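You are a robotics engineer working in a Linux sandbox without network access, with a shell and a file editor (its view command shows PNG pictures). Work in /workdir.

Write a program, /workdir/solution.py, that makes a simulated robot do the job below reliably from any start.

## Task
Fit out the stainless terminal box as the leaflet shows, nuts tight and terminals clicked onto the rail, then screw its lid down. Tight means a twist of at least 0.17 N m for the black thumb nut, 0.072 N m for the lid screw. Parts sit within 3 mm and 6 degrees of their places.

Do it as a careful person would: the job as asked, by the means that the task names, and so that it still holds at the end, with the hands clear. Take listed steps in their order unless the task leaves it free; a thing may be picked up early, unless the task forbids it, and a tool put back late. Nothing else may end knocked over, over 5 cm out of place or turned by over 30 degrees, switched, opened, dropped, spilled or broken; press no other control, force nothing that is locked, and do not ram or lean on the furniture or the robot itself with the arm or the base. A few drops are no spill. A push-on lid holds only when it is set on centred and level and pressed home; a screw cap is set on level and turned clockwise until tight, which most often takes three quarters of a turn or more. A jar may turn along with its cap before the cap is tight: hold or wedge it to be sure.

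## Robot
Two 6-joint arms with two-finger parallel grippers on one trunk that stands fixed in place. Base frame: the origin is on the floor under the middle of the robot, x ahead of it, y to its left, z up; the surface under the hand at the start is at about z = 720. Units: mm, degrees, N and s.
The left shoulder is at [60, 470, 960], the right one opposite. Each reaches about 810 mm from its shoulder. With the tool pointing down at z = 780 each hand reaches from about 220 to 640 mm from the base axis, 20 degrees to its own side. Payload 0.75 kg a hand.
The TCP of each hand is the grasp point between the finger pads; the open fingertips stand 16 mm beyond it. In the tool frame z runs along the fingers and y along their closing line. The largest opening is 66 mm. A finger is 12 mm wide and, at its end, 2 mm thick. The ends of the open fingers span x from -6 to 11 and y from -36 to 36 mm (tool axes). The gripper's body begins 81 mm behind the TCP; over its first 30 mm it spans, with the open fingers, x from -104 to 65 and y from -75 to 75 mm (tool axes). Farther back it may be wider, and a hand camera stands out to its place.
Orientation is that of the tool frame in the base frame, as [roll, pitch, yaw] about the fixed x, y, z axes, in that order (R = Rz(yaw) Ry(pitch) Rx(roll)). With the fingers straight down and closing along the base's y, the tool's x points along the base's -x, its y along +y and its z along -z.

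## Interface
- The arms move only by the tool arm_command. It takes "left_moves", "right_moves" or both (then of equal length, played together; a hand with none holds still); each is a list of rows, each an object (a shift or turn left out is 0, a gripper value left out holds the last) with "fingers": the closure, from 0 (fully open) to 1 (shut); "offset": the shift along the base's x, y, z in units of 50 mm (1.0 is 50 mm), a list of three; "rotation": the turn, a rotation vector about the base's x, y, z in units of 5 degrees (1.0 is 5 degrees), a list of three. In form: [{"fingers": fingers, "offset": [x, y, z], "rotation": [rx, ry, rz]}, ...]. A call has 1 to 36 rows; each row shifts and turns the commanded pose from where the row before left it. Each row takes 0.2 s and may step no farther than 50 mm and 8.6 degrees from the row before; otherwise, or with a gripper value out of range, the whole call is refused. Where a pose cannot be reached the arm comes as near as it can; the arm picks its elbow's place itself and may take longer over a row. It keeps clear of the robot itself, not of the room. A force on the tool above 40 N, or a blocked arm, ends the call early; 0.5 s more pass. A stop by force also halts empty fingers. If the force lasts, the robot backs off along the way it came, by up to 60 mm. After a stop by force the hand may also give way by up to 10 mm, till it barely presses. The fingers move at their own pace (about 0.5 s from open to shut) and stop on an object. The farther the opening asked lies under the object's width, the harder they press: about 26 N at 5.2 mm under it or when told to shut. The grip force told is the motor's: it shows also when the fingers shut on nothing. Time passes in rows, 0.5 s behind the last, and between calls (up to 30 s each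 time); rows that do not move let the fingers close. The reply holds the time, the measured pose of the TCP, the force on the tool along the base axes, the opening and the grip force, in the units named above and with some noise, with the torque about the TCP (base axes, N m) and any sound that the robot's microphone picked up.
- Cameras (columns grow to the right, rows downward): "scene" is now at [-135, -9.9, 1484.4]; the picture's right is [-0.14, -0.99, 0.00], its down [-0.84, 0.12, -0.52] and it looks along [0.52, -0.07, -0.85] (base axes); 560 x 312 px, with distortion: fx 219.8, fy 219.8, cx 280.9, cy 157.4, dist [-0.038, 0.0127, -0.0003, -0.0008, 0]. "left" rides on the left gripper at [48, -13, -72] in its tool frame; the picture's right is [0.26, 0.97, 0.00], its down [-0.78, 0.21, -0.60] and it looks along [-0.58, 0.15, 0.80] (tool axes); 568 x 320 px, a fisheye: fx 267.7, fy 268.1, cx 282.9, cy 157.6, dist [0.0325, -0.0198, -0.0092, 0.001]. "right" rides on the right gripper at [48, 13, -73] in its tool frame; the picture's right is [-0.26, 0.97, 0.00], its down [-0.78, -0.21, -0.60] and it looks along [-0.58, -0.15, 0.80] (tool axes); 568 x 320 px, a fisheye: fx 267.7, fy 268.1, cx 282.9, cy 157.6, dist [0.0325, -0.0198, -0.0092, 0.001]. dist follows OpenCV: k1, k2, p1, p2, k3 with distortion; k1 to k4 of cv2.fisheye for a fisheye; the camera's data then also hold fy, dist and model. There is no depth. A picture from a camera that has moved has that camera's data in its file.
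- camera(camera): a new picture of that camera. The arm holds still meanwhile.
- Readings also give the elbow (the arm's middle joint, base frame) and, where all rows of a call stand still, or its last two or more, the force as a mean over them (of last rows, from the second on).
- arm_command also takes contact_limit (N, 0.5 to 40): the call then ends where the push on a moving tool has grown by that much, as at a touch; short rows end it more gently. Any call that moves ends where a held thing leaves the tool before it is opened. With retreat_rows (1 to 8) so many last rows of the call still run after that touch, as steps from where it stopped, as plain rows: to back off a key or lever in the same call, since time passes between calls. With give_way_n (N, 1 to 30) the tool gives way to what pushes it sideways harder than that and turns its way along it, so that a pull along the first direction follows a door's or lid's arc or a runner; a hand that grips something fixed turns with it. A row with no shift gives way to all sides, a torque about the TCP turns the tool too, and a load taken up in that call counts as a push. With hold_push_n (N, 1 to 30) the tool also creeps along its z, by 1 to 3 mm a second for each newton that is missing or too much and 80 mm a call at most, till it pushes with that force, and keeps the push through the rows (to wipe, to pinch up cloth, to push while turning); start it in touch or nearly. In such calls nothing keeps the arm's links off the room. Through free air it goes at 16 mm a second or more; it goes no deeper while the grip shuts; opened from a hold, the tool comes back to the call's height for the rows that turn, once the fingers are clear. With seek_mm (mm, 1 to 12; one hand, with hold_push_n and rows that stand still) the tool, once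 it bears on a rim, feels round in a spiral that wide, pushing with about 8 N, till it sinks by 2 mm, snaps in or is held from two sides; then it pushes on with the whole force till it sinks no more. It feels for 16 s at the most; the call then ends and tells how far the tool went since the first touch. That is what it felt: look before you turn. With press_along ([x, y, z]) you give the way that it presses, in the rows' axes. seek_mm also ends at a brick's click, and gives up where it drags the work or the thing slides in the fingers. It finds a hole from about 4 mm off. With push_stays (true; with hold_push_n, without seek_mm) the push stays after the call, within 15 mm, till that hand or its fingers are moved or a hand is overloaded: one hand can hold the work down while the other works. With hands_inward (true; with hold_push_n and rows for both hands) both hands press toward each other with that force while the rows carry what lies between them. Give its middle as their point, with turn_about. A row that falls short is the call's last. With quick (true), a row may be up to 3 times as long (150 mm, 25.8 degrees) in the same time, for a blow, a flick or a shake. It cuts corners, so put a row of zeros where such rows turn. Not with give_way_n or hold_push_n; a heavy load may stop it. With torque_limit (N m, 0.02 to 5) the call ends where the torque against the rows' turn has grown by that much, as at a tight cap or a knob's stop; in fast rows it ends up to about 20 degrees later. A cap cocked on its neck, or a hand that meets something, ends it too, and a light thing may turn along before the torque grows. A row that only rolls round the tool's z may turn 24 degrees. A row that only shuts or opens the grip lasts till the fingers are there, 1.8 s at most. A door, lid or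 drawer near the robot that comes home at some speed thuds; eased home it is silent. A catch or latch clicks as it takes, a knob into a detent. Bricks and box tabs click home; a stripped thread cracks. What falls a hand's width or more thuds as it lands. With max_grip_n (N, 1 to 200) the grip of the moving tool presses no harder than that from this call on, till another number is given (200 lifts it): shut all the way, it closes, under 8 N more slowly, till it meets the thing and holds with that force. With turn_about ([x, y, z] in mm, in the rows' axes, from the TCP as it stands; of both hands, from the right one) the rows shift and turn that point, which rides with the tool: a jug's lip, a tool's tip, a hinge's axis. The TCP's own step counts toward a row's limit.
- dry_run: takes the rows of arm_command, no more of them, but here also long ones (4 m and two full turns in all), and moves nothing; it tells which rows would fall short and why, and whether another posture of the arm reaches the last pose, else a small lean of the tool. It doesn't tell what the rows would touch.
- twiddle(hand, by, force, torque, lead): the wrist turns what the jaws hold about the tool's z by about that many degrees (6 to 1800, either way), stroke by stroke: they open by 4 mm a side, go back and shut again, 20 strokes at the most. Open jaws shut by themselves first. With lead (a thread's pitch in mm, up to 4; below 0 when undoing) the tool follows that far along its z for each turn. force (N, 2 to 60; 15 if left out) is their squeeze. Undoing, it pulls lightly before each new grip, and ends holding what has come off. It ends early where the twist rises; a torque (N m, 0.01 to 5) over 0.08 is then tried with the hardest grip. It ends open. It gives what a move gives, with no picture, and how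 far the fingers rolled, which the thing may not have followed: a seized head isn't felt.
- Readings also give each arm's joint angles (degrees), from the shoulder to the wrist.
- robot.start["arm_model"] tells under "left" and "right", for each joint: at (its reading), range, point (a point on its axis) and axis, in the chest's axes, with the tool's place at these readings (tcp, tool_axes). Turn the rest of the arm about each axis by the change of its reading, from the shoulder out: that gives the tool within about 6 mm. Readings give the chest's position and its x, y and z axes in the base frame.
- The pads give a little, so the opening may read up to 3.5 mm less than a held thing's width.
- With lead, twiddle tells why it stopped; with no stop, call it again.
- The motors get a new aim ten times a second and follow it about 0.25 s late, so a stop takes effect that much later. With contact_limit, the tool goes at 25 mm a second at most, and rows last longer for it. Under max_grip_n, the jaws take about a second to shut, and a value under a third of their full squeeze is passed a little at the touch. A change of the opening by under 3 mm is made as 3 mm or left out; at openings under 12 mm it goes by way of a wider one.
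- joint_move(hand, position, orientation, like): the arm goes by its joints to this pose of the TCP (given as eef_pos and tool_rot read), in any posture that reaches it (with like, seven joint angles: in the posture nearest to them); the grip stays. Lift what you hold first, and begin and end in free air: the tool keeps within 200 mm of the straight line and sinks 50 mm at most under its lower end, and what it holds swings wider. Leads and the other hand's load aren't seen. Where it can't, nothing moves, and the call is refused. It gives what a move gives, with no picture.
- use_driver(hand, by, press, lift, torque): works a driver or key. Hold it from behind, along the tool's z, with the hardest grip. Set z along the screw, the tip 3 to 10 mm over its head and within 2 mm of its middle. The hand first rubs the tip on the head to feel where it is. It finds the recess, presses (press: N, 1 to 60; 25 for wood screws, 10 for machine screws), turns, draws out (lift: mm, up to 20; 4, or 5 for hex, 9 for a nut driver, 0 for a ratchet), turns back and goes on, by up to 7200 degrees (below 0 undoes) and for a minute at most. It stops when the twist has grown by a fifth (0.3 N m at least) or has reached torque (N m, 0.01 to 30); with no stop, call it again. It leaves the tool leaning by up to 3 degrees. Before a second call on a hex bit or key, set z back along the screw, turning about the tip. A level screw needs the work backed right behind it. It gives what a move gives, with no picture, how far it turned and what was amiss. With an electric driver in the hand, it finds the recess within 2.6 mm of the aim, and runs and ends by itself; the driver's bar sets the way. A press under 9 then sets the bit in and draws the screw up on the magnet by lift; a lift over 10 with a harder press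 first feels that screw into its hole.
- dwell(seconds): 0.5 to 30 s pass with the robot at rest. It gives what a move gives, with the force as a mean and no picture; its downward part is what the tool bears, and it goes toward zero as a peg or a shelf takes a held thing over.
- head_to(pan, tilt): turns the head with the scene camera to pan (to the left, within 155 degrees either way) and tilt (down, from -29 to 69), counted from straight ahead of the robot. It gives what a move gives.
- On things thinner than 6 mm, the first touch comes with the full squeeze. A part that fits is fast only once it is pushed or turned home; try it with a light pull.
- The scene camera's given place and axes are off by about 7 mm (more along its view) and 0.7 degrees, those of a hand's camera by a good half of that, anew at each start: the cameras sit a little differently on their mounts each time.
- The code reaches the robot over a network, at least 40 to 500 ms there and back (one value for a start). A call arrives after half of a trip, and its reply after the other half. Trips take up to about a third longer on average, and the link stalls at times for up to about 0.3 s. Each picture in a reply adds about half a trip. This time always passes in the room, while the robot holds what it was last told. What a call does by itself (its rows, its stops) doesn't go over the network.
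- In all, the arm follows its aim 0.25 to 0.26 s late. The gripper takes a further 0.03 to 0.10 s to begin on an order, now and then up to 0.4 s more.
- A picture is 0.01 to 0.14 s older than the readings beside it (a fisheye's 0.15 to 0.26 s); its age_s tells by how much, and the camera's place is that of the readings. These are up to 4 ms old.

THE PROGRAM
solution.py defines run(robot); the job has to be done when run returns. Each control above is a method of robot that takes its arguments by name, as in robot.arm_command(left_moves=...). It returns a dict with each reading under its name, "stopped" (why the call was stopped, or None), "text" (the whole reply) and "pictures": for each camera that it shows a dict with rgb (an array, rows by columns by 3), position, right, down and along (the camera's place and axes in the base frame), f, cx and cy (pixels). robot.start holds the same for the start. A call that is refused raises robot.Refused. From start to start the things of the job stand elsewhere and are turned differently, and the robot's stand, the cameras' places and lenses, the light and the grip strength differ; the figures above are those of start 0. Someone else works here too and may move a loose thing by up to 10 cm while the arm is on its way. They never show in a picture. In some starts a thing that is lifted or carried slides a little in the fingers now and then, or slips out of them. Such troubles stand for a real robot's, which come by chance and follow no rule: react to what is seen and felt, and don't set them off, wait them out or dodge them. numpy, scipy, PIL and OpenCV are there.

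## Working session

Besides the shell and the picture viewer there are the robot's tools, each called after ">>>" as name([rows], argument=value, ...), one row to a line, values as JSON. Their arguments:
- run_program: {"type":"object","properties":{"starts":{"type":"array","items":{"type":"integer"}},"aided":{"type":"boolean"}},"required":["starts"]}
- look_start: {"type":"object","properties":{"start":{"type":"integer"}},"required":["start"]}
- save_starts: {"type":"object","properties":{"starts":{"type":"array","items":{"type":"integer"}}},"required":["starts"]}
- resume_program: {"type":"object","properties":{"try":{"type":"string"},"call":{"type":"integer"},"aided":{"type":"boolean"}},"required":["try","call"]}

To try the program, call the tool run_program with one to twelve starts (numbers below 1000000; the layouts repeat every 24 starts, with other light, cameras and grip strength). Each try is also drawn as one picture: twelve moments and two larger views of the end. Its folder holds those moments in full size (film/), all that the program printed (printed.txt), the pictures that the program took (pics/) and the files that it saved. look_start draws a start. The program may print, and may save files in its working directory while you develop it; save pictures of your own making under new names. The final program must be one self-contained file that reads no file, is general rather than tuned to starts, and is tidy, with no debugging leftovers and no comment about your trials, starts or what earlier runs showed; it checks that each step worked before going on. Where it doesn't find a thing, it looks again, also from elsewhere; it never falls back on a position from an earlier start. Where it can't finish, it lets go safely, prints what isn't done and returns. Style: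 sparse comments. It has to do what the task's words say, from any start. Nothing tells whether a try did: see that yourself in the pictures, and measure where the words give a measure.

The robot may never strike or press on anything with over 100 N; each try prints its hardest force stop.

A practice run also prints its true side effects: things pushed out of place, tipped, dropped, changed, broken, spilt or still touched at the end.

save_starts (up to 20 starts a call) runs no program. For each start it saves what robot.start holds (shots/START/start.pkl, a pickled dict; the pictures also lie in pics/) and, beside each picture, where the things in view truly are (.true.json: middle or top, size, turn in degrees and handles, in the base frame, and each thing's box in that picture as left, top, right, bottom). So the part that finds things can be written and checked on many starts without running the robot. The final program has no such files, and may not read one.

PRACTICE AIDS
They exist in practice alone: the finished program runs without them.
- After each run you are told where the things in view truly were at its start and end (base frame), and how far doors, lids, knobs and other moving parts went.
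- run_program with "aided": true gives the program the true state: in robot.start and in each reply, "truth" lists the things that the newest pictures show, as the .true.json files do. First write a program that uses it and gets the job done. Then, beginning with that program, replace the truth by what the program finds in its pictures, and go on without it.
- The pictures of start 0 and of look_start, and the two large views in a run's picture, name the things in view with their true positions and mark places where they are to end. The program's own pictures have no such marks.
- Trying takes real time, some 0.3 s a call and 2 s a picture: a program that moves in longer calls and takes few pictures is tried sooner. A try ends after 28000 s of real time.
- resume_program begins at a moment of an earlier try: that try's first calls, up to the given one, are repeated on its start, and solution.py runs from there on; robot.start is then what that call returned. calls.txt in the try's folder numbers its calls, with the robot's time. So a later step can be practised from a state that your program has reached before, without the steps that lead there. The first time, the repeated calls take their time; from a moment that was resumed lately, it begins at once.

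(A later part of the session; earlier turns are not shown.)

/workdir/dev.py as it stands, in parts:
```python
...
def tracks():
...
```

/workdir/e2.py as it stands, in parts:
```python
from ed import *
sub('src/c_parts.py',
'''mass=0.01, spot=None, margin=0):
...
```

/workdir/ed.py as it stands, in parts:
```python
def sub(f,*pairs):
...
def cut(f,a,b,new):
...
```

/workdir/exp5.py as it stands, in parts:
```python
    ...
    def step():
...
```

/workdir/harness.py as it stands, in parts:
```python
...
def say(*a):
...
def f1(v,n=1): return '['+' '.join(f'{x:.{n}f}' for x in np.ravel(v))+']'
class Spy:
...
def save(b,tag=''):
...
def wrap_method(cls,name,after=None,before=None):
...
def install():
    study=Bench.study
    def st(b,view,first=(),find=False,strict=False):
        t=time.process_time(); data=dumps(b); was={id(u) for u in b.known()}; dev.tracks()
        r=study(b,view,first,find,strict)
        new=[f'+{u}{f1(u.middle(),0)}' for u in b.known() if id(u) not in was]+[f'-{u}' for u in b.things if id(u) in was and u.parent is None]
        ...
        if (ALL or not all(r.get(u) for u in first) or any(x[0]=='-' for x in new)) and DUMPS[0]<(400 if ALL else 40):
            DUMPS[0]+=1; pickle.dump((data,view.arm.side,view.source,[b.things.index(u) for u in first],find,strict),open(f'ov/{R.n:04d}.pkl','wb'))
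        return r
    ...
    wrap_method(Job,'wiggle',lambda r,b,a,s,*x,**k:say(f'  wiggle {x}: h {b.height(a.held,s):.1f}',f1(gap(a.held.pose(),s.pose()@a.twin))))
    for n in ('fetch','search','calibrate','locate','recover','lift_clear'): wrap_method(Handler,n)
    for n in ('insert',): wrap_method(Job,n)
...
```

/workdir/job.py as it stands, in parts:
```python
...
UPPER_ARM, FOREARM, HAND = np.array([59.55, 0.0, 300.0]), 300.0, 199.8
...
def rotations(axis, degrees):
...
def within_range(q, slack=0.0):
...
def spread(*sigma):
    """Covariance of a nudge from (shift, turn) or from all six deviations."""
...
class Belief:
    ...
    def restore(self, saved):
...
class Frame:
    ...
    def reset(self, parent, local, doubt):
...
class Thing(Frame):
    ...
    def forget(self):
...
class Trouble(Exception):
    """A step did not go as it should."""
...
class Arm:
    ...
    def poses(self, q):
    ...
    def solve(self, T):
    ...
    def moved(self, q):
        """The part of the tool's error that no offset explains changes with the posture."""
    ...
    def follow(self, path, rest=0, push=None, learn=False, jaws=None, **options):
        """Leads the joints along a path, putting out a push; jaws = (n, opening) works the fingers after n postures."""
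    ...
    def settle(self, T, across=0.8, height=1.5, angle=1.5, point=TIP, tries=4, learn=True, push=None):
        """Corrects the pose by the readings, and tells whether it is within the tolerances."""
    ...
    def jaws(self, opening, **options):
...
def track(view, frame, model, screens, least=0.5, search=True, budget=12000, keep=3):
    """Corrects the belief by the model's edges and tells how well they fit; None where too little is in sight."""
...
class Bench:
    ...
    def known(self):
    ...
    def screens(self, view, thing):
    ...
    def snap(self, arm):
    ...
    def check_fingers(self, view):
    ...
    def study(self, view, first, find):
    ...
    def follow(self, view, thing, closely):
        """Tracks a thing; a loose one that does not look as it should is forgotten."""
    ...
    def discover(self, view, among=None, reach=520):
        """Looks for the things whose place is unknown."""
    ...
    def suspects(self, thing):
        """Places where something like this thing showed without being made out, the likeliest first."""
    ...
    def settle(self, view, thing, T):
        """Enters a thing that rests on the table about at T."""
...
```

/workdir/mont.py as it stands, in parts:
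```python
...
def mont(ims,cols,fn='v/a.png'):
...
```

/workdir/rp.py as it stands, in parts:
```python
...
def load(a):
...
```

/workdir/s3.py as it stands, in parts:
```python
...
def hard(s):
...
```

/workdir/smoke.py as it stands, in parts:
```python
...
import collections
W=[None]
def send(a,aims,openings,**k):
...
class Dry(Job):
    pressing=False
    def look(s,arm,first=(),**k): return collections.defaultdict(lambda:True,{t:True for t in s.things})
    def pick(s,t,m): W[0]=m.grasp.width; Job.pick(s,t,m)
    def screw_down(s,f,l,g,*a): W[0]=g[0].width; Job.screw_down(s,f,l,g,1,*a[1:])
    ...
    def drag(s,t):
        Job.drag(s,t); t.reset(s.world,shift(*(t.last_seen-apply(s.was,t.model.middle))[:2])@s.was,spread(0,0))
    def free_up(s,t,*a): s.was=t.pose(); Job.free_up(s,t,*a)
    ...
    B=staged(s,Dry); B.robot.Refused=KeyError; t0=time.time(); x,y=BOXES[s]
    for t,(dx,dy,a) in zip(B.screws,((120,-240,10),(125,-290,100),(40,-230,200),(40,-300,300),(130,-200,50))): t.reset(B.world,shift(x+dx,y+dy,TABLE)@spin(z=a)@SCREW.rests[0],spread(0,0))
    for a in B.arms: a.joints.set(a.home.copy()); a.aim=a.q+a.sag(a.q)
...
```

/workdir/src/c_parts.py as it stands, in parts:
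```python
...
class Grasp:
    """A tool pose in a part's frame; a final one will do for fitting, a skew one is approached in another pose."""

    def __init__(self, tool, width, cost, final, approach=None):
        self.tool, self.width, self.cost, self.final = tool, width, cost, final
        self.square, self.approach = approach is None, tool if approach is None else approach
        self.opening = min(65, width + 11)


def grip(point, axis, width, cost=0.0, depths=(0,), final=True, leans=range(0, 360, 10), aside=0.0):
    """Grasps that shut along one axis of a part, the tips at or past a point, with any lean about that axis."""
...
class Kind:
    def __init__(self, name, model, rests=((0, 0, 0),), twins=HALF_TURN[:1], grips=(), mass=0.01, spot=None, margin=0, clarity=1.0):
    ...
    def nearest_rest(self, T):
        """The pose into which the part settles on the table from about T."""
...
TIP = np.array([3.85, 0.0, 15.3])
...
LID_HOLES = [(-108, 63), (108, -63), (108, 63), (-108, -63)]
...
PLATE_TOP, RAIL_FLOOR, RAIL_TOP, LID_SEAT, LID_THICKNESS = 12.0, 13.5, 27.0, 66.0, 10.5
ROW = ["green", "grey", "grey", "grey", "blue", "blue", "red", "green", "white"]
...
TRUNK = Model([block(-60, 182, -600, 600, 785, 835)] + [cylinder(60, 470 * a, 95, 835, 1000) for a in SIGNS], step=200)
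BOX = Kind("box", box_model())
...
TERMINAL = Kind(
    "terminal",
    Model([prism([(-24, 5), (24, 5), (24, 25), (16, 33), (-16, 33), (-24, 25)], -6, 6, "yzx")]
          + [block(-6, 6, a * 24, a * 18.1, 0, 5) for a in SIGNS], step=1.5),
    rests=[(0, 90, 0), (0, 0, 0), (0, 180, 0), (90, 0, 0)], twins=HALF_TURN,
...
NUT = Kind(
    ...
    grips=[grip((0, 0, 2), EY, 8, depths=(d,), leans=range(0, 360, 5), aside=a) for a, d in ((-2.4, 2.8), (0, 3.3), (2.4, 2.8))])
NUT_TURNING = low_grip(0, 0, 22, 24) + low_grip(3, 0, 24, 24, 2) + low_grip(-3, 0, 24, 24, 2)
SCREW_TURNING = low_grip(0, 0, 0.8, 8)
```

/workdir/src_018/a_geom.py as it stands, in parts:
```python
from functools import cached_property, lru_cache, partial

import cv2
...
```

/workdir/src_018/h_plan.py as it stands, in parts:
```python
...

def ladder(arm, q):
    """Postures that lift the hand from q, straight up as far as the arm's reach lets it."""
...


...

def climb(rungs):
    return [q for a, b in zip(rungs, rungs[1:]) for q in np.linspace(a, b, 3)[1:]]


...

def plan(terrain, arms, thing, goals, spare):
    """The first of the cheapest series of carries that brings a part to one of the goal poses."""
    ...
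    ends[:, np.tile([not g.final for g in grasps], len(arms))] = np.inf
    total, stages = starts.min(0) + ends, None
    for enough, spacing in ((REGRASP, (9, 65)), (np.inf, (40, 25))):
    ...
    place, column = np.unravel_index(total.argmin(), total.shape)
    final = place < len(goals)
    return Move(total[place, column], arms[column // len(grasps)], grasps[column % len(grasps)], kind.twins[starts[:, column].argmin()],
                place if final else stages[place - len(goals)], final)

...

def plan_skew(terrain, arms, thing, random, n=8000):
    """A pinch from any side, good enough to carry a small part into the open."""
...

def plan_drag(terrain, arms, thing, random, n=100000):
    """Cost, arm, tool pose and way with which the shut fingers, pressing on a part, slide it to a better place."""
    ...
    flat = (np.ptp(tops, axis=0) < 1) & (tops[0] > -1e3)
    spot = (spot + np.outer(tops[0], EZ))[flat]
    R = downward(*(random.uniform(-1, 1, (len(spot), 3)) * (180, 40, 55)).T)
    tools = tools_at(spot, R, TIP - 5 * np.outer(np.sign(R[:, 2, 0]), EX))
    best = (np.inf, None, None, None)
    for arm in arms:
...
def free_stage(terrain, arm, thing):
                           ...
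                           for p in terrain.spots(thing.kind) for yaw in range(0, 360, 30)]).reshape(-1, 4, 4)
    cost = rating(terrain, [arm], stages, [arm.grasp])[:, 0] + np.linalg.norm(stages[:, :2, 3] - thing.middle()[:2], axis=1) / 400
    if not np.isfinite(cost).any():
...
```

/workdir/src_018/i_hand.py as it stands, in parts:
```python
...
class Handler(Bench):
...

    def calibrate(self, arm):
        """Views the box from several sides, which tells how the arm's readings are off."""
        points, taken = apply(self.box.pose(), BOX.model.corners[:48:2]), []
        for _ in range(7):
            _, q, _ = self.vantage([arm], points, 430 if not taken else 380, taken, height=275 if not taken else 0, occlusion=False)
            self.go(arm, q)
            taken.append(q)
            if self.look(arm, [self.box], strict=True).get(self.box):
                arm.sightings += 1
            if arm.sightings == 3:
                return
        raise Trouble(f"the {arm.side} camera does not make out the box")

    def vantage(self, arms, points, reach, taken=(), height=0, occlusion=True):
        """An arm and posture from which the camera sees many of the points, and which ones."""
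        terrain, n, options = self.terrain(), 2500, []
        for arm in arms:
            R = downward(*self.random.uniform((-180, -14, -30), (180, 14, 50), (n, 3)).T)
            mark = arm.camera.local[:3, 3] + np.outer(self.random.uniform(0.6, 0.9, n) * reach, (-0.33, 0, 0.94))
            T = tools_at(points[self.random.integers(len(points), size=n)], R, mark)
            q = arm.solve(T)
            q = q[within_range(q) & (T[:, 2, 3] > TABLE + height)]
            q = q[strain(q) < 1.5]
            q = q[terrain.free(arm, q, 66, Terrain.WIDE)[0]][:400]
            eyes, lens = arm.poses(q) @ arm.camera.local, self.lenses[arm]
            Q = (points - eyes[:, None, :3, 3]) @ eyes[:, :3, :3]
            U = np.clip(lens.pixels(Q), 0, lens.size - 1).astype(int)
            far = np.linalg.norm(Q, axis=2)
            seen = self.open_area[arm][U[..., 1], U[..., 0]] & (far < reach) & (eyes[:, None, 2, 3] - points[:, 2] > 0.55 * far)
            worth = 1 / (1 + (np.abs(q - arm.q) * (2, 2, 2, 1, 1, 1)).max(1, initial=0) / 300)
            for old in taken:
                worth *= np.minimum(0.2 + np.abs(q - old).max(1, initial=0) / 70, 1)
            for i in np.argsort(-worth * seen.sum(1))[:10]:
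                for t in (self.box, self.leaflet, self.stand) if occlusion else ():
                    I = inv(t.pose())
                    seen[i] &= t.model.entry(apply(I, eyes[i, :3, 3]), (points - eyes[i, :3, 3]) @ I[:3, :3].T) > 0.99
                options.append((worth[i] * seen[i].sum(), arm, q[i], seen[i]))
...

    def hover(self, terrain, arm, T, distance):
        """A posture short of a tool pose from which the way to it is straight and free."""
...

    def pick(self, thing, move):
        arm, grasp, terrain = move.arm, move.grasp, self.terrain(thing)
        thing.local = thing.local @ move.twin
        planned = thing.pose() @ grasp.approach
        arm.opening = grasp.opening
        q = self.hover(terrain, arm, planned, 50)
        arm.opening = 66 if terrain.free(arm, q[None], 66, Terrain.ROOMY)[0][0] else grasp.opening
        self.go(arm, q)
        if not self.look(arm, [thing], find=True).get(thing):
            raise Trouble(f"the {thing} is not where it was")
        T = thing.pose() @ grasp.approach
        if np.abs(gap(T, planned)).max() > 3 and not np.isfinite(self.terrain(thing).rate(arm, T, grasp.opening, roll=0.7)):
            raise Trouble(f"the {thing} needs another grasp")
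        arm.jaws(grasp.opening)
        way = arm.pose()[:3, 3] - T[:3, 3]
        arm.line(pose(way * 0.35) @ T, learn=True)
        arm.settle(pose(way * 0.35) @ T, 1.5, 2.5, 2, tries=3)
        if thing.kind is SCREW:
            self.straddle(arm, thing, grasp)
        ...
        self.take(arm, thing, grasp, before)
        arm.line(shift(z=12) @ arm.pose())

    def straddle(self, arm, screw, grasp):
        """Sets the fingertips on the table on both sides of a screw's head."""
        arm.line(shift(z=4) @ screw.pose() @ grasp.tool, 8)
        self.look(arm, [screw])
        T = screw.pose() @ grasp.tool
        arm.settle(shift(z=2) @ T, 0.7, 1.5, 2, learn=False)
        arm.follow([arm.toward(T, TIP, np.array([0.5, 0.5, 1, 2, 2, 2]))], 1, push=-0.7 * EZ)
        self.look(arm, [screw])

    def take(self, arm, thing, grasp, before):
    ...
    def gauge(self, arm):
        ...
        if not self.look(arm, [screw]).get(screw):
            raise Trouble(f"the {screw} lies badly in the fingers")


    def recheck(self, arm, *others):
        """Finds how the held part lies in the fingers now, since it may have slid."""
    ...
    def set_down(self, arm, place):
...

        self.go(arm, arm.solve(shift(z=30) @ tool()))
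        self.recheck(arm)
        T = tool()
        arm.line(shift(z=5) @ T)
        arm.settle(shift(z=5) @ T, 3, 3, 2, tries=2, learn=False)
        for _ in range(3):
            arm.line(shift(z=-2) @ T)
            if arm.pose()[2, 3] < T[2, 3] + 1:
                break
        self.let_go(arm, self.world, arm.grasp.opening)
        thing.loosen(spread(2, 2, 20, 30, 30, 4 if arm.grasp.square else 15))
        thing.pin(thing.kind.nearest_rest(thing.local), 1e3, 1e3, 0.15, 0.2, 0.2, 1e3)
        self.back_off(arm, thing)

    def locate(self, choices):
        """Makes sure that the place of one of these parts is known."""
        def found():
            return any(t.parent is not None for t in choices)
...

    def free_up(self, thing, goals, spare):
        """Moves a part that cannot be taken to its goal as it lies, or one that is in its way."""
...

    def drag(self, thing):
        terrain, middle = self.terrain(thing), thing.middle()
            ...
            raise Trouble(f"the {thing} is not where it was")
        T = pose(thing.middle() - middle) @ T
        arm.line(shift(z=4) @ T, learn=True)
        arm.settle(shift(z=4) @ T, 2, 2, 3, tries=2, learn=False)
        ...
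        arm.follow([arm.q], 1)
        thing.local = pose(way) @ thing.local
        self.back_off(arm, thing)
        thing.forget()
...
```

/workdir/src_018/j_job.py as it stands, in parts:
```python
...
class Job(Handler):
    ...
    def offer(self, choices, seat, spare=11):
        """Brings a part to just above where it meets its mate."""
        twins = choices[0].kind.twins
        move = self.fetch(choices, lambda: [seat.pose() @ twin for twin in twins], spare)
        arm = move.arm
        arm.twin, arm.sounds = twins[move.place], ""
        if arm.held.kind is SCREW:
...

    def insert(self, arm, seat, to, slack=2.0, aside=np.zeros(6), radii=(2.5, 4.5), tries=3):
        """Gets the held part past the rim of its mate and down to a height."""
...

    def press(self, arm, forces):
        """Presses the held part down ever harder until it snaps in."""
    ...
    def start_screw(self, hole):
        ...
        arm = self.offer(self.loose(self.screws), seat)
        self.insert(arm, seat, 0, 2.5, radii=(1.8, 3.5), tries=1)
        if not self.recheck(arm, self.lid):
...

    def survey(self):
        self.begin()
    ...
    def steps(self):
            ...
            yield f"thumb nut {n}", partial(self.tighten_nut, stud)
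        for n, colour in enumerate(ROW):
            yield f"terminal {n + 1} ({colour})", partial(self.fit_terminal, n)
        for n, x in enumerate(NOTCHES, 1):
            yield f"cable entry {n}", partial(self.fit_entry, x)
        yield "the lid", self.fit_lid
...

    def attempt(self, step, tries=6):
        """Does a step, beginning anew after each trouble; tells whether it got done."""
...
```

```bash
cd /workdir && cat > e19.py <<'E'
from ed import *
# ---- planning
cut('src/h_plan.py','def ladder(arm, q):','def climb(rungs):','''def ladder(arm, q, drift=0 * EZ):
    """Postures that lift the hand from q, as straight as the arm's reach lets it."""
    rungs, T = [q], arm.poses(q)
    for height in (20, 45, 75, 110, 150, 200, 260):
        U = pose(height * EZ + min(height, 150) * drift) @ T
        wrist = U[:3, 3] - HAND * U[:3, 2] - arm.base.pose()[:3, 3]
        U[:2, 3] -= unit(wrist[:2]) * max(0, np.hypot(*wrist[:2]) - np.sqrt(max(601 ** 2 - wrist[2] ** 2, 0)))
        r = arm.solve(U)
        rungs.append(r if within_range(r, 4) and np.abs(r - rungs[-1]).max() < 35 else rungs[-1] - (0, 5, 0, 0, 0, 0))
    return rungs + [np.r_[q[0], arm.home[1:5], q[5]]]


def exits(terrain, arm, q, drift, margins):
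    """The ways up from a posture that end with so much room."""
    rungs, ways = ladder(arm, q, drift), []
    for i, rung in enumerate(rungs):
        if i > (1 if drift.any() else 2) and not terrain.passable(arm, np.linspace(rungs[i - 1], rung, 6)[1:], Terrain.TIGHT):
            break
        if terrain.passable(arm, [rung], margins):
            ways.append(rungs[:i + 1])
    return ways


def route(terrain, arm, goal):
    """A joint path that rises, crosses over everything with room to spare and comes down."""
    slants = [turn((0, 0, a)) @ EX * slope for slope in (0.35, 0.9) for a in range(0, 360, 45)]
    for drifts, margins in product(([0 * EZ], [0 * EZ] + slants), (Terrain.WIDE, Terrain.ROOMY)):
        ends = [[way for drift in drifts for way in exits(terrain, arm, q, drift, margins)] for q in (arm.q, goal)]
        pairs = sorted(product(*ends), key=lambda pair: sum((len(way) - 1) ** 1.5 for way in pair))
        for up, down in pairs[::len(pairs) // 200 + 1]:
            if terrain.passable(arm, np.r_[[up[-1]], eased(up[-1], down[-1], 0.3)], margins):
                return climb(up) + list(eased(up[-1], down[-1], 0.7 if arm.load > 0.1 else 1)) + climb(down[::-1])
    raise Trouble("no free way for the arm")


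''')
sub('src/a_geom.py','from functools import cached_property, lru_cache, partial\n','from copy import copy\nfrom functools import cached_property, lru_cache, partial\nfrom itertools import product\n')
cut('src/h_plan.py','def plan(terrain, arms, thing, goals, spare):','    total, stages = starts.min(0) + ends, None','''def endings(terrain, arms, kind, goals, spare=11):
    """Cost of fitting a part in each goal pose, with each arm and grasp."""
    ends = rating(terrain, arms, np.array(goals), kind.grasps, 2.5, spare)
    ends[:, np.tile([not g.final for g in kind.grasps], len(arms))] = np.inf
    return ends


def plan(terrain, arms, thing, ends, grasps=None):
    """The first of the cheapest series of carries that brings a part to one of the endings."""
    kind, grasps, here = thing.kind, grasps or thing.kind.grasps, thing.pose()
    starts = rating(terrain, arms, here @ np.array(kind.twins), grasps)
    starts += min(thing.failures, 3) * np.random.default_rng(thing.failures).uniform(0, 2, starts.shape[1])
''')
sub('src/h_plan.py','    final = place < len(goals)\n','    final = place < len(ends)\n','stages[place - len(goals)], final)','stages[place - len(ends)], final)')
cut('src/h_plan.py','def plan_skew(','def plan_drag(','''def body_pinches(thing, random, n):
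    """Pinches round a part's middle: the tool with and without its roll, the part's pose once held, widths, openings, costs."""
    here, middle = thing.pose(), thing.middle()
    corners = apply(here, thing.model.corners) - middle
    height = np.ptp(corners[:, 2])
    yaw, roll, lean, aside, level = (random.uniform(-1, 1, (n, 5)) * (180, 30 * (height > 20), 55, 0.3, 0.15)).T
    line = downward(yaw, 0 * roll, lean)[:, :, 1]
    width = 2 * np.abs(line @ corners.T).max(1)
    skew = np.degrees(np.arccos(np.minimum(np.abs(line @ np.hstack([(here @ t)[:3, :3] for t in thing.kind.twins])).max(1), 1)))
    tips = middle + np.outer(level * height, EZ) + np.cross(line, EZ) * thing.model.radius * aside[:, None]
    cost = np.where(width < 60, skew / 5 + np.abs(roll) / 8 + 8 * np.abs(aside) + 5 * level, np.inf)
    return [tools_at(tips, downward(yaw, r, lean)) for r in (roll, 0 * roll)], np.tile(here, (n, 1, 1)), width, np.minimum(width + 11, 65), cost


def head_pinches(screw, random, n):
    """The same for a lying screw, whose head is pinched right on the table and turns square as the fingers shut."""
    here = screw.pose()
    head = np.r_[apply(here, 2 * EZ)[:2], TABLE + 0.3]
    skew, roll, lean = (random.uniform(-1, 1, (n, 3)) * (50, 30, 56)).T
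    yaw = heading(here[:3, 2]) + skew + 180 * random.integers(2, size=n)
    opening = 6 + 2 * np.maximum(4.5, 7 * np.tan(np.radians(np.abs(skew))) + 2 / np.cos(np.radians(skew)))
    tools = []
    for R in (downward(yaw, roll, lean), downward(yaw, 0 * roll, lean)):
        corner = TIP - 5 * np.outer(np.clip(3 * R[:, 2, 0], -1, 1), EX)
        tools.append(tools_at(head + np.outer((opening / 2 + 1) * np.abs(R[:, 2, 1]) + 1.7 * (np.abs(lean) < 20) * np.abs(R[:, 2, 0]), EZ), R, corner))
    return tools, tools_at(head, rotations(2, skew), head) @ here, np.full(n, 8), opening, np.abs(skew) / 10 + np.abs(roll) / 4


def plan_skew(terrain, arms, thing, random, n=12000):
    """A pinch from any side, good enough to carry a small part into the open."""
    (approaches, tools), held, width, opening, cost = (head_pinches if thing.kind is SCREW else body_pinches)(thing, random, n)
    here, middle = thing.pose(), thing.middle()
    stages = np.array([shift(*p) @ spin(z=a) @ shift(*-middle[:2]) @ here for p in terrain.spots(thing.kind) for a in range(0, 360, 30)])
    best = Move(np.inf, *[None] * 5)
    for arm in arms if len(stages) else ():
        start = cost + terrain.rate(arm, approaches, opening, roll=0.6)
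        k = np.argsort(start)[:40]
        grasps = [Grasp(inv(held[i]) @ tools[i], width[i], 0, False, inv(here) @ approaches[i], opening[i]) for i in k]
        total = start[k] + rating(terrain, [arm], stages, grasps) + np.arange(len(stages))[:, None] // 12 / 3
        place, column = np.unravel_index(total.argmin(), total.shape)
        best = min(best, Move(total.min(), arm, grasps[column], np.eye(4), stages[place], False), key=lambda m: m.cost)
    return best


def plan_sweeps(terrain, later, arms, thing):
    """Ways along the table by which a terminal on end can push a small part to where it is later easy to take."""
    here, middle, sweeps = thing.pose(), thing.middle() * (1, 1, 0), []
    for angle, length in product(range(0, 360, 10), (45, 80, 120, 170)):
        way = turn((0, 0, angle)) @ EX * length
        behind = 11 - ((apply(here, thing.model.corners) - middle) @ unit(way)).min()
        starts = [pose(middle + TABLE * EZ) @ spin(z=angle) @ shift(x=-behind) @ spin(z=a) @ TERMINAL.rests[3] for a in (0, 180)]
        if all(terrain.vacant(kind, np.array([pose(way * f) @ T for f in np.linspace(0, 1, length // 6)]), 0).all()
               for kind, T in ((TERMINAL, starts[0]), (thing.kind, here))):
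            ends = [pose(middle + way * (1 - 8 / length)) @ spin(z=a) @ pose(-middle) @ here for a in ((0, 90, 180, 270) if thing.kind is SCREW else (0,))]
            worth = np.mean([min(25, graspable(later, arms, thing.kind, T)) for T in ends])
            sweeps += [(worth + length / 50, T, way) for T in starts if worth < 20]
    return sorted(sweeps, key=lambda s: s[0])[:60]


''')
sub('src/c_parts.py','''    def __init__(self, tool, width, cost, final, approach=None):''','''    def __init__(self, tool, width, cost, final, approach=None, opening=None):''',
'self.opening = min(65, width + 11)','self.opening = opening or min(65, width + 11)',
'NUT_TURNING =','SWEEPING = TERMINAL.grasps + grip((0, 14, 19), EZ, 28, 0, (2,), False) + grip((0, 17, 15), EX, 12, 0, (2,), False)\nNUT_TURNING =')
sub('src/h_plan.py','''    spot = (spot + np.outer(tops[0], EZ))[flat]
''','''    spot = (spot + np.outer(tops[0], EZ))[flat]
    if not len(spot):
        return np.inf, None, None, None
''','''    cost = rating(terrain, [arm], stages, [arm.grasp])[:, 0] + np''','''    stages = (stages[:, None] @ np.array(thing.kind.twins)).reshape(-1, 4, 4)
    cost = rating(terrain, [arm], stages, [arm.grasp])[:, 0] + np''')
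# ---- handling
cut('src/i_hand.py','    def calibrate(self, arm):','    def vantage(','''    def calibrate(self, arm):
        """Views the box from several sides, which tells how the arm's readings are off."""
        points, views, saved = apply(self.box.pose(), BOX.model.corners[:48:2]), [], None
        for _ in range(8):
            if arm.sightings >= 3:
                return
            _, q, _ = self.vantage([arm], points, 380 if arm.sightings else 430, [v.q for v in views], 0 if arm.sightings else 275, False)
            self.go(arm, q)
            saved = saved or self.belief.save()
            views.append(self.snap(arm))
            fits = self.agreement(views, saved)
            if not all(fits):
                order = max((views[i:] + views[:i] for i in range(len(views))), key=lambda order: sum(self.agreement(order, saved)))
                fits = self.agreement(order, saved)
            arm.sightings = np.count_nonzero(fits)
            arm.moved(views[-1].q)
        if arm.sightings < 3:
            self.belief.restore(saved)
            arm.moved(views[-1].q)
            arm.sightings = 0
            raise Trouble(f"the {arm.side} camera does not make out the box")

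    def agreement(self, views, saved):
        """How well the box fits in each view, taken in turn from a saved belief."""
        self.belief.restore(saved)
        fits = []
        for view in views:
            view.arm.moved(view.q)
            self.check_fingers(view)
            fits.append(track(view, self.box, BOX.model, self.screens(view, self.box), 0.47, budget=60000, keep=8) or 0)
        return fits

''')
sub('src/i_hand.py','''                for t in (self.box, self.leaflet, self.stand) if occlusion else ():
                    I = inv(t.pose())
                    seen[i] &= t.model.entry(''','''                for model, I in [(TRUNK, np.eye(4))] + [(t.model, inv(t.pose())) for t in self.fixtures] if occlusion else ():
                    seen[i] &= model.entry(''')
sub('src/i_hand.py','''    def hover(self, terrain, arm, T, distance):''','''    def peer(self, place, radius, done, first=()):
        """Looks at one place on the bench from a few sides, until done() holds."""
        points, taken = np.c_[circle(*place[:2], radius, 8), np.full(8, TABLE + 4)], []
        while len(taken) < 3 and not done():
            arm, q, seen = self.vantage(self.arms, points, 240 + 1.5 * radius + 30 * len(taken), taken)
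            taken.append(q)
            if seen.any():
                arm.opening = 66
                self.go(arm, q)
                self.look(arm, first, find=True)
        self.hints = [h for h in self.hints if np.linalg.norm(h[1][:2] - place[:2]) > radius + 20]
        return done()

    def hover(self, terrain, arm, T, distance):''')
cut('src/i_hand.py','    def pick(self, thing, move):','        arm.jaws(grasp.opening)\n        way','''    def pick(self, thing, move):
        """Takes a part; False where it turns out to lie otherwise than was planned for."""
        arm, grasp, terrain = move.arm, move.grasp, self.terrain(thing)
        planned = thing.pose() @ move.twin @ grasp.approach
        arm.opening = grasp.opening
        q = self.hover(terrain, arm, planned, 50)
        arm.opening = 66 if terrain.free(arm, q[None], 66, Terrain.ROOMY)[0][0] else grasp.opening
        thing.failures += 1
        self.go(arm, q)
        self.look(arm, [thing], find=True)
        if thing.parent is None:
            return False
        thing.local = thing.local @ min(thing.kind.twins, key=lambda t: np.linalg.norm(gap(thing.pose() @ t @ grasp.approach, planned)))
        T = thing.pose() @ grasp.approach
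        off = np.abs(gap(T, planned)).max()
        if off > 15 or off > 3 and not np.isfinite(self.terrain(thing).rate(arm, T, grasp.opening, roll=0.7)):
            return False
''')
sub('src/i_hand.py','''        arm.line(shift(z=12) @ arm.pose())

''','''        arm.line(shift(z=12) @ arm.pose())
        thing.failures -= 1
        return True

''','''        arm.line(shift(z=4) @ screw.pose() @ grasp.tool, 8)
        self.look(arm, [screw])
        T = screw.pose() @ grasp.tool
''','''        arm.line(shift(z=4) @ screw.pose() @ grasp.approach, 8)
        self.glance(arm, screw)
        T = screw.pose() @ grasp.approach
''','''1, push=-0.7 * EZ)
        self.look(arm, [screw])
''','''1, push=-(0.7 if grasp.square else 1.2) * EZ)
        self.glance(arm, screw)

    def glance(self, arm, thing):
        view = self.snap(arm)
        track(view, thing, thing.model, self.screens(view, thing), 0.4)
''','''            raise Trouble(f"the {screw} lies badly in the fingers")


''','''            raise Trouble(f"the {screw} lies badly in the fingers")

''')
sub('src/i_hand.py','''        self.go(arm, arm.solve(shift(z=30) @ tool()))
        self.recheck(arm)
        T = tool()
''','''        for _ in range(3):
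            self.go(arm, arm.solve(shift(z=30) @ tool()))
            self.recheck(arm)
            self.discover(self.view)
            terrain = self.terrain()
            if terrain.vacant(thing.kind, place[None], 0)[0]:
                break
            place = free_stage(terrain, arm, thing)
        else:
            raise Trouble(f"no room for the {thing}")
        T = tool()
''','''        self.back_off(arm, thing)

    def locate(''','''        self.back_off(arm, thing)
        self.look(arm, [thing], find=True)

    def locate(''')
cut('src/i_hand.py','    def locate(self, choices):','    def drag(self, thing):','''    def locate(self, choices, count=1):
        """Makes sure that the places of so many of these parts are known."""
        def found():
            return sum(t.parent is not None for t in choices) >= count

        radius = choices[0].model.radius
        for near, reach in [(t.last_seen, 330) for t in choices if t.parent is None and t.last_seen is not None][:2] + [(None, 380), (None, 280)]:
            if found() or any(self.peer(place, radius, found) for place in self.suspects(choices[0])[:3]) or self.search(found, reach, near):
                return
        if not any(self.peer(place, radius, found) for place in self.suspects(choices[0])):
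            raise Trouble(f"no {choices[0]} is to be seen")

    def fetch(self, choices, ends, grasps=None):
        """Gets one of some like parts into a hand that can bring it to one of the endings, which ends(terrain) rates."""
        for _ in range(14):
            self.locate(choices)
            terrains = {t: self.terrain(t) for t in choices if t.parent is not None}
            moves = {t: plan(terrain, self.arms, t, ends(terrain), grasps) for t, terrain in terrains.items()}
            thing = min(moves, key=lambda t: min(moves[t].cost, 500) - 50 * t.handled + 30 * t.failures)
            move = moves[thing]
            if not np.isfinite(move.cost):
                self.free_up(thing, ends, grasps)
            elif self.pick(thing, move):
                if move.final:
                    return move
                self.set_down(move.arm, move.place)
        raise Trouble(f"no good grasp on the {thing}")

    def free_up(self, thing, ends, grasps):
        """Moves a part that cannot be taken to its goal as it lies, or one that is in its way."""
        terrain = self.terrain(thing)
        thing.failures += 1
        if self.make_room(thing, ends, grasps):
            return
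        if np.isfinite(graspable(terrain, self.arms, thing.kind, thing.pose())):
            raise Trouble(f"the {thing} cannot be brought to its place")
        move = plan_skew(terrain, self.arms, thing, self.random) if thing.kind.mass < 0.05 else None
        if move and np.isfinite(move.cost):
            if self.pick(thing, move):
                self.set_down(move.arm, move.place)
        elif thing.kind in (NUT, SCREW):
            self.sweep(thing, terrain)
        else:
            self.drag(thing)
        thing.failures = 0

    def make_room(self, thing, ends, grasps):
        others = [t for t in self.parts if t.parent is self.world and t is not thing and t.kind is not SCREW]
        for other in sorted(others, key=lambda t: np.linalg.norm(t.middle() - thing.middle()))[:5]:
            terrain = self.terrain(thing, other)
            move = plan(terrain, self.arms, thing, ends(terrain), grasps)
            if np.isfinite(move.cost) and self.put_aside(other, [thing.pose()] + [move.place] * (not move.final), thing.model.radius):
                return True
        return False

    def put_aside(self, thing, poses, radius):
        """Carries a part away from some places, if it can."""
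        terrain = self.terrain(thing)
        stages = terrain.stages(thing.kind, 30, 40)
        for T in poses:
            stages = stages[np.linalg.norm(stages[:, :3, 3] - T[:3, 3], axis=1) > (radius + thing.model.radius) / 2 + 70]
        move = plan(terrain, self.arms, thing, endings(terrain, self.arms, thing.kind, stages)) if len(stages) else None
        if move is None or not np.isfinite(move.cost):
            return False
        if self.pick(thing, move):
            self.set_down(move.arm, stages[move.place] if move.final else move.place)
        return True

    def sweep(self, thing, later):
        """Pushes a small part out of a tight place with a terminal that is held on end."""
        brooms, terrain, middle = [t for t in self.terminals if not t.fitted], self.terrain(thing), thing.middle()
        sweeps = plan_sweeps(terrain, later, self.arms, thing) if brooms else []
        ends = np.array([cost + rating(terrain, self.arms, np.array([pose(way * f) @ T for f in np.linspace(0, 1, 5)]), SWEEPING, spare=0).max(0)
                         for cost, T, way in sweeps])
        if not np.isfinite(ends).any():
            near = [t for t in self.parts if t.parent is self.world and t is not thing and t.kind is not SCREW and np.linalg.norm(t.middle() - middle) < 200]
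            if not any(self.put_aside(t, [thing.pose()], 250) for t in sorted(near, key=lambda t: np.linalg.norm(t.middle() - middle))):
                raise Trouble(f"the {thing} is out of reach")
            return
        move = self.fetch([t for t in brooms if t.parent] or brooms, lambda _: ends, SWEEPING)
        arm, (_, start, way) = move.arm, sweeps[move.place]
        self.go(arm, arm.solve(shift(z=35) @ start @ inv(arm.held.local)))
        self.recheck(arm, thing)
        if thing.parent and np.linalg.norm(thing.middle() - middle) < 10:
            T = pose(thing.middle() - middle) @ start @ inv(arm.held.local)
            T[2, 3] += TABLE - apply(T @ arm.held.local, TERMINAL.model.corners)[:, 2].min()
            self.slide(arm, T, way, 1.0)
            thing.local = pose(way) @ thing.local
            thing.forget()
            self.lift_clear(arm)
        self.set_down(arm, free_stage(self.terrain(), arm, arm.held))

    def slide(self, arm, T, way, press):
        """Comes down to a tool pose and goes along the table from there, pressing down."""
        arm.line(shift(z=4) @ T, learn=True)
        arm.settle(shift(z=4) @ T, 2, 2, 3, tries=2, learn=False)
        path = arm.solve(np.array([pose(way * f) @ T for f in np.r_[0, 0, 0, np.linspace(0, 1, 14 + int(np.linalg.norm(way) / 20))]]))
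        arm.follow(path, 2, push=press * (np.outer(np.arange(len(path)) > 3, unit(way) / 2) - EZ))
        arm.follow([arm.q], 1)

''')
cut('src/i_hand.py','        T = pose(thing.middle() - middle) @ T\n','        thing.local = pose(way) @ thing.local\n        self.back_off','''        self.slide(arm, pose(thing.middle() - middle) @ T, way, 4.0)
''')
sub('src/i_hand.py','''            raise Trouble(f"the {thing} is not where it was")
        self.slide''','''            return
        self.slide''')
# ---- fitting
sub('src/j_job.py','''        twins = choices[0].kind.twins
        move = self.fetch(choices, lambda: [seat.pose() @ twin for twin in twins], spare)
        arm = move.arm
        arm.twin, arm.sounds = twins[move.place], ""''','''        kind = choices[0].kind
        move = self.fetch(choices, lambda terrain: endings(terrain, self.arms, kind, seat.pose() @ np.array(kind.twins), spare))
        arm = move.arm
        arm.twin, arm.sounds = kind.twins[move.place], ""''')
cut('src/j_job.py','    def insert(self, arm, seat','    def press(self','''    def dab(self, arm, seat, count):
        """Sets a thin part down at places round its hole, without dragging it, until it sinks in."""
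        inward = 0.6 * unit((arm.shoulder - seat.pose()[:3, 3]) * (1, 1, 0))
        for n in range(count):
            aside = np.r_[inward[:2] + (n > 0) * self.random.normal(0, 0.7, 2), 0, 0, 0, 0]
            if n:
                self.steer(arm, seat, seat.entry + 3, aside, 0.5, tries=2, learn=False)
            if self.lower(arm, seat, seat.entry - 3.5, aside=aside, pushes=(0,)):
                return True
        return False

    def insert(self, arm, seat, to, slack=2.0, aside=np.zeros(6), radii=(2.5, 4.5), tries=3, dabs=0):
        """Gets the held part past the rim of its mate and down to a height."""
        for _ in range(tries):
            self.line_up(arm, seat, aside)
            entered = self.dab(arm, seat, dabs) or self.work_down(arm, seat, max(to, seat.entry - 3.5), radii, aside)
            if entered and self.work_down(arm, seat, to, (1.5, 3), aside, slack):
                return
        arm.held.failures += 1
        raise Trouble(f"the {arm.held} does not go in")

''')
sub('src/j_job.py','radii=(1.8, 3.5), tries=1)','radii=(2, 3.5), tries=4, dabs=3)')
sub('src/j_job.py','''    def survey(self):''','''    def free_screws(self):
        """Sweeps out the screws that will be beyond the fingers, while a terminal is left to do it with."""
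        closed = copy(self.lid)
        closed.parent, closed.local = self.box, shift(z=LID_SEAT)
        for _ in range(8):
            self.locate(self.screws, len(LID_HOLES))
            for screw in [t for t in self.screws if t.parent]:
                later = Terrain([closed] + [t for t in self.fixtures + self.screws if t.parent and t is not screw], self.box)
                if graspable(later, self.arms, SCREW, screw.pose()) > 50 and plan_skew(later, self.arms, screw, self.random).cost > 24:
                    self.sweep(screw, later)
                    break
            else:
                return

    def survey(self):''','''        for n, colour in enumerate(ROW):
''','''        for n, colour in enumerate(ROW):
            if n == len(ROW) - 1:
                yield "freeing the lid screws", partial(self.attempt, self.free_screws, 2)
''','def attempt(self, step, tries=6):','def attempt(self, step, tries=8):')
sub('harness.py','def st(b,view,first=(),find=False,strict=False):','def st(b,view,first,find):','r=study(b,view,first,find,strict)','r=study(b,view,first,find)','for u in first],find,strict)','for u in first],find)',
"    for n in ('fetch',","""    wrap_method(Handler,'agreement',lambda r,b,v,s:(say('  calib',v[0].arm.side,f1(r,2)),dev.tracks()))
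    wrap_method(Handler,'peer',lambda r,b,p,*a:say(f' PEER {f1(p,0)} {r}'))
    wrap_method(Handler,'glance',lambda r,b,*a:say('  glance',dev.tracks()))
    wrap_method(Handler,'sweep',lambda r,b,t,l:say(f' SWEPT {t}',t.last_seen),lambda b,t,l:say(f' SWEEP {t}',f1(t.middle(),0)))
    wrap_method(Handler,'slide',lambda r,b,a,T,w,p:say(' SLID',f1(w,0),f1(gap(a.pose(),pose(w)@T))))
    wrap_method(Job,'free_screws',lambda r,b:say('DONE free_screws',*[f1(t.middle(),0) for t in b.screws if t.parent]),lambda b:say('STEP free_screws'))
    attempt=Job.attempt
    def at(b,step,tries=8):
        def guarded():
            try: step()
            except ValueError: say('TROUBLE ValueError',traceback.format_exc()[-700:]); raise
        return attempt(b,guarded,tries)
    Job.attempt=at
    for n in ('fetch',""")
E
python e19.py && sh build.sh && sed -i 's/def look(s,arm,first=(),\*\*k)/def glance(s,*a): pass\n    def discover(s,*a): pass\n    view=None\n    def look(s,arm,first=(),*a,**k)/' smoke.py && python - <<'E'
from ed import *
sub('smoke.py',"""    def free_up(s""","""    def locate(s,c,n=1):
        for t in c:
            if t.parent is None and t.last_seen is not None: t.reset(s.world,shift(*(t.last_seen-apply(s.was,t.model.middle))[:2])@s.was,spread(0,0)); t.last_seen=None
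        if not any(t.parent for t in c): raise Trouble('none '+str(c[0]))
    def sweep(s,t,l):
        was=t.pose(); p=t.middle(); Job.sweep(s,t,l); s.was=was; print('  swept',t,p.round(),t.last_seen); s.locate([t])
    def free_up(s""","Job.drag(s,t); t.reset(s.world,shift(*(t.last_seen-apply(s.was,t.model.middle))[:2])@s.was,spread(0,0))","Job.drag(s,t); print('  dragged',t); s.locate([t])",
"Job.pick(s,t,m)","return Job.pick(s,t,m)","W[0]=m.grasp.width; return","W[0]=m.grasp.width; VERB and print('   pick',t,t.middle().round(),m.arm.side,round(m.cost),m.grasp.square,m.final); return",
"    for t,(dx,dy,a) in zip(","""    real=[T for T in (SCREW.nearest_rest(B.box.pose()@T) for T in S.get(s,[])) if min(u.model.depth(apply(inv(u.pose()),T[None,:3,3]))[0] for u in B.known())>7]
    for t,T in zip(B.screws,real): t.reset(B.world,T,spread(0,0))
    for t,(dx,dy,a) in zip(""","zip(B.screws,((120","zip(B.screws[len(real):4],((120","W=[None]","W=[None]; S=pickle.load(open('screws.pkl','rb')); VERB=os.environ.get('V')")
E
(timeout 560 python smoke.py 21 6 2 > o1.txt 2>&1 &  timeout 560 python smoke.py 8 22 11 > o2.txt 2>&1; wait); cat o1.txt o2.txt
```

```text
the lid screw is out of reach
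the lid screw is out of reach
the lid screw is out of reach
the lid screw is out of reach
the lid screw is out of reach
the lid screw is out of reach
the lid screw is out of reach
the lid screw is out of reach
the lid screw is out of reach
the lid screw is out of reach
Not done: lid screw 4, tightening lid screw 1, tightening lid screw 2, tightening lid screw 3, tightening lid screw 4
21 89.41083073616028
the lid screw is out of reach
the lid screw is out of reach
the lid screw is out of reach
the lid screw is out of reach
the lid screw is out of reach
the lid screw is out of reach
the lid screw is out of reach
the lid screw is out of reach
the lid screw is out of reach
the lid screw is out of reach
Not done: lid screw 4, tightening lid screw 1, tightening lid screw 2, tightening lid screw 3, tightening lid screw 4
6 97.52968907356262
the lid screw is out of reach
the lid screw is out of reach
the lid screw is out of reach
the lid screw is out of reach
the lid screw is out of reach
the lid screw is out of reach
the lid screw is out of reach
the lid screw is out of reach
the lid screw is out of reach
the lid screw is out of reach
Not done: lid screw 4, tightening lid screw 1, tightening lid screw 2, tightening lid screw 3, tightening lid screw 4
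2 80.81108546257019
the lid screw is out of reach
the lid screw is out of reach
none cable entry
none cable entry
none cable entry
none cable entry
none cable entry
none cable entry
none cable entry
none cable entry
Not done: cable entry 2, the lid, lid screw 1, lid screw 2, lid screw 3, lid screw 4, tightening lid screw 1, tightening lid screw 2, tightening lid screw 3, tightening lid screw 4
8 40.37243342399597
  dragged mounting plate
  swept thumb nut [519. -30. 734.] None
The box is fitted out and closed.
22 96.55207562446594
The box is fitted out and closed.
11 90.85509490966797
```

```bash
cd /workdir && cat > s6.py <<'E'
from s3 import *
for s in (21,6,8,2):
    for b,t in hard(s):
        ter=Terrain([u for u in b.known() if u is not t],b.box); now=Terrain([u for u in b.known() if u is not t and u is not b.lid],b.box)
        t0=time.time(); sk=plan_skew(ter,b.arms,t,np.random.default_rng(0)).cost
        sw=plan_sweeps(now,ter,b.arms,t)
        ends=np.array([c+rating(now,b.arms,np.array([pose(w*f)@T for f in np.linspace(0,1,5)]),SWEEPING,spare=0).max(0) for c,T,w in sw])
        st=np.array([rating(now,b.arms,T[None],SWEEPING,spare=0).min() for c,T,w in sw])
        print(s,t.middle().round(),'skew',sk,'sweeps',len(sw),[(round(c),round(heading(w)),round(np.linalg.norm(w))) for c,T,w in sw[:12:2]],'start ok',np.isfinite(st).sum(),'min',ends.min(initial=np.inf),time.time()-t0)
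E
timeout 500 python s6.py
```

```text
21 [639. -87. 723.] skew inf sweeps 6 [(17, -70, 170), (17, -80, 170), (18, -90, 170)] start ok 0 min inf 2.639241933822632
6 [626.  68. 723.] skew inf sweeps 22 [(3, 110, 170), (4, 100, 170), (4, 90, 170), (6, 80, 170), (11, 110, 120), (16, 80, 120)] start ok 8 min inf 3.746853828430176
8 [ 354. -149.  723.] skew 4.889081296860018 sweeps 34 [(2, -110, 80), (2, -100, 80), (2, -90, 80), (2, -110, 45), (2, -100, 45), (2, -90, 120)] start ok 34 min 1.6012675762176514 4.158164024353027
8 [568.   9. 723.] skew inf sweeps 8 [(4, 80, 170), (11, 80, 120), (13, -80, 170), (16, 70, 170)] start ok 0 min inf 1.9123404026031494
2 [ 587. -139.  723.] skew 10.34464870802429 sweeps 60 [(3, -130, 45), (3, -150, 45), (3, -160, 45), (3, -140, 45), (3, -120, 45), (3, -170, 45)] start ok 60 min 3.283705711364746 4.723805665969849
2 [ 193. -461.  723.] skew inf sweeps 0 [] start ok 0 min inf 0.6176249980926514
```

```bash
cd /workdir && python - <<'E'
import json,glob,cv2,numpy as np
seen=0; crops=[]
for f in sorted(glob.glob('/workdir/shots/*/pics/*.true.json')):
    d=json.load(open(f)); t=d['things'] if isinstance(d,dict) else d
    for u in t:
        if 'driver' in u['name'] or 'strip' in u['name'] or 'hold' in u['name']:
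            if seen<4: print(f,u)
            seen+=1
print(seen)
E
grep -h -o "[a-z ]*driver[^|]*" runs/01*/log.txt | sort | uniq -c | sort -rn | head -3; grep -h " look" runs/018_start10/log.txt runs/018_start14/log.txt runs/018_start7/log.txt| grep -E "drive" | cut -c1-150 | head -20; cat mont.py | head -20; ls runs/018_start10/pics | head -4
```

```text
0
21 58   look r 9.1s fing 0.92/0/168 drive 0.74/4/129 box 0.84/2/108 screw 0.86/2/102 green 0.92/0/119 blue  0.84/0/103 blue  0.88/0/101 red t 0.76/1/1
23 75   look r 1.9s fing 1.00/0/168 drive 0.72/3/103 green 0.92/15/107 blue  0.99/2/98 grey  0.85/0/102 cable 0.81/4/179 cable 0.85/2/35 lid s 0.76/6/
80 249   look r 1.2s fing 0.96/1/170 white 0.95/7/151 box 0.98/2/65 drive 0.55/4/84 screw 0.81/1/115 blue  0.88/1/113 red t 0.95/1/133 blue  0.94/1/14
221 517   look r 0.8s lid s 0.47/4/61 drive 0.76/6/20 screw 0.82/3/55 grey  0.81/10/181 
224 520   look r 0.6s lid s 0.50/0/61 drive 0.79/1/22 screw 0.85/0/52 grey  0.85/5/181 
228 529   look r 0.6s lid s 0.66/7/52 box 0.94/0/46 drive 0.68/3/84 screw 1.00/1/20 blue  0.91/1/176 green 0.89/0/127 inhand [-0.8 -0.2 0.8 -0.1 -2.4 
234 541   look r 1.2s fing 0.99/1/169 lid s 0.63/1/52 box 0.96/0/44 drive 0.66/2/88 screw 0.84/2/95 blue  0.94/1/126 cable 0.80/5/208 grey  0.83/1/90 
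238 547   look r 0.7s lid s 0.58/0/49 box 0.97/5/53 drive 0.68/2/91 screw 0.89/0/37 blue  0.93/2/64 grey  0.98/1/20 cable 0.77/3/176 
241 550   look r 0.7s lid s 0.56/1/49 box 0.94/2/46 drive 0.76/0/83 screw 1.00/1/37 blue  1.00/1/61 cable 0.74/3/164 
245 557   look r 1.1s lid s 0.76/8/40 box 0.60/3/186 lid 0.67/3/68 drive 0.56/1/130 screw 0.81/2/20 blue  0.92/1/120 red t 0.82/1/32 blue  0.96/1/146 
23 74   look r 4.3s fing 0.98/0/168 drive 0.68/6/136 screw 1.00/7/87 green 0.94/2/122 lid s 0.80/2/44 lid s 0.42/1/22 green 0.93/0/124 blue  0.85/0/98
29 101   look r 0.7s fing 0.98/0/169 drive 0.64/2/26 grey  0.84/3/146 grey  0.89/3/100 thumb 0.96/4/88 lid s 0.75/1/39 
149 321   look r 1.1s fing 1.00/0/167 lid s 0.49/10/58 drive 0.73/2/42 grey  0.92/0/164 cable 0.83/2/98 grey  0.87/0/91 cable 0.91/3/110 thumb 0.86/1/
160 334   look r 0.7s lid s 0.55/13/52 box 0.82/4/97 lid 0.53/2/20 rail 0.94/3/81 drive 0.76/0/57 cable 0.79/2/250 cable 0.84/2/193 inhand [-1.6 -0.3 
168 350   look r 1.4s fing 0.95/3/168 lid s 0.86/3/49 rail 1.00/4/60 box 0.93/5/250 lid 0.77/2/165 mount! 0.35/2/39 drive! 0.53/2/29 cable 0.87/4/205 
172 355   look r 0.5s lid s! 0.28/2/53 rail 0.88/3/51 box 0.89/2/83 lid 1.00/1/32 cable 0.68/6/236 drive 0.64/0/74 
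175 358   look r 0.5s lid s! 0.35/0/51 rail 0.87/4/63 box 0.94/1/75 lid 0.94/0/28 cable 0.70/5/243 drive 0.85/5/68 
197 398   look r 0.9s fing 0.99/1/169 lid s 0.68/3/47 drive 0.71/3/94 screw 1.00/1/106 box 1.00/2/28 white 0.86/2/140 blue  0.89/0/52 grey  0.86/0/111
204 406   look r 0.6s lid s 0.50/1/55 drive 0.64/2/77 screw 1.00/1/103 box 0.99/2/45 blue  0.90/1/84 green 0.96/1/172 
208 410   look r 0.6s lid s 0.44/4/57 drive 0.64/1/78 screw 0.99/0/102 box 0.99/0/45 blue  0.90/0/80 green 0.93/0/172 
import sys,pickle,cv2,numpy as np
def pics(log): return [(i,c,p) for i,(n,k,o) in enumerate(log) for c,p in o.get('pictures',{}).items()]
def mont(ims,cols,fn='v/a.png'):
    ims=list(ims)
    while len(ims)%cols: ims.append(np.zeros_like(ims[0]))
    cv2.imwrite(fn,np.vstack([np.hstack(ims[i:i+cols]) for i in range(0,len(ims),cols)]))
def bgr(p,flip=True):
    a=p['rgb'][...,::-1]
    return np.ascontiguousarray(a[::-1,::-1] if flip else a)
def lab(im,t):
    cv2.putText(im,str(t),(3,16),0,.55,(0,255,255),1,cv2.LINE_AA); return im
000_left.json
000_left.png
000_right.json
000_right.png
```

```bash
cd /workdir && python - <<'E'
import cv2,numpy as np,glob
from mont import *
ims=[cv2.imread(f'runs/018_start{s}/ov/{n:04d}.jpg') for s,n in ((10,21),(10,23),(14,23),(10,228),(14,197),(10,238))]
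print([i.shape for i in ims])
ims=[cv2.resize(i,(852,480)) for i in ims]
mont(ims,2)
E
ls runs/018_start10/pics | sed -n 5,12p
```

```text
[(640, 1136, 3), (640, 1136, 3), (640, 1136, 3), (640, 1136, 3), (640, 1136, 3), (640, 1136, 3)]
000_scene.json
000_scene.png
008_scene.json
008_scene.png
011_left.json
011_left.png
014_left.json
014_left.png
```

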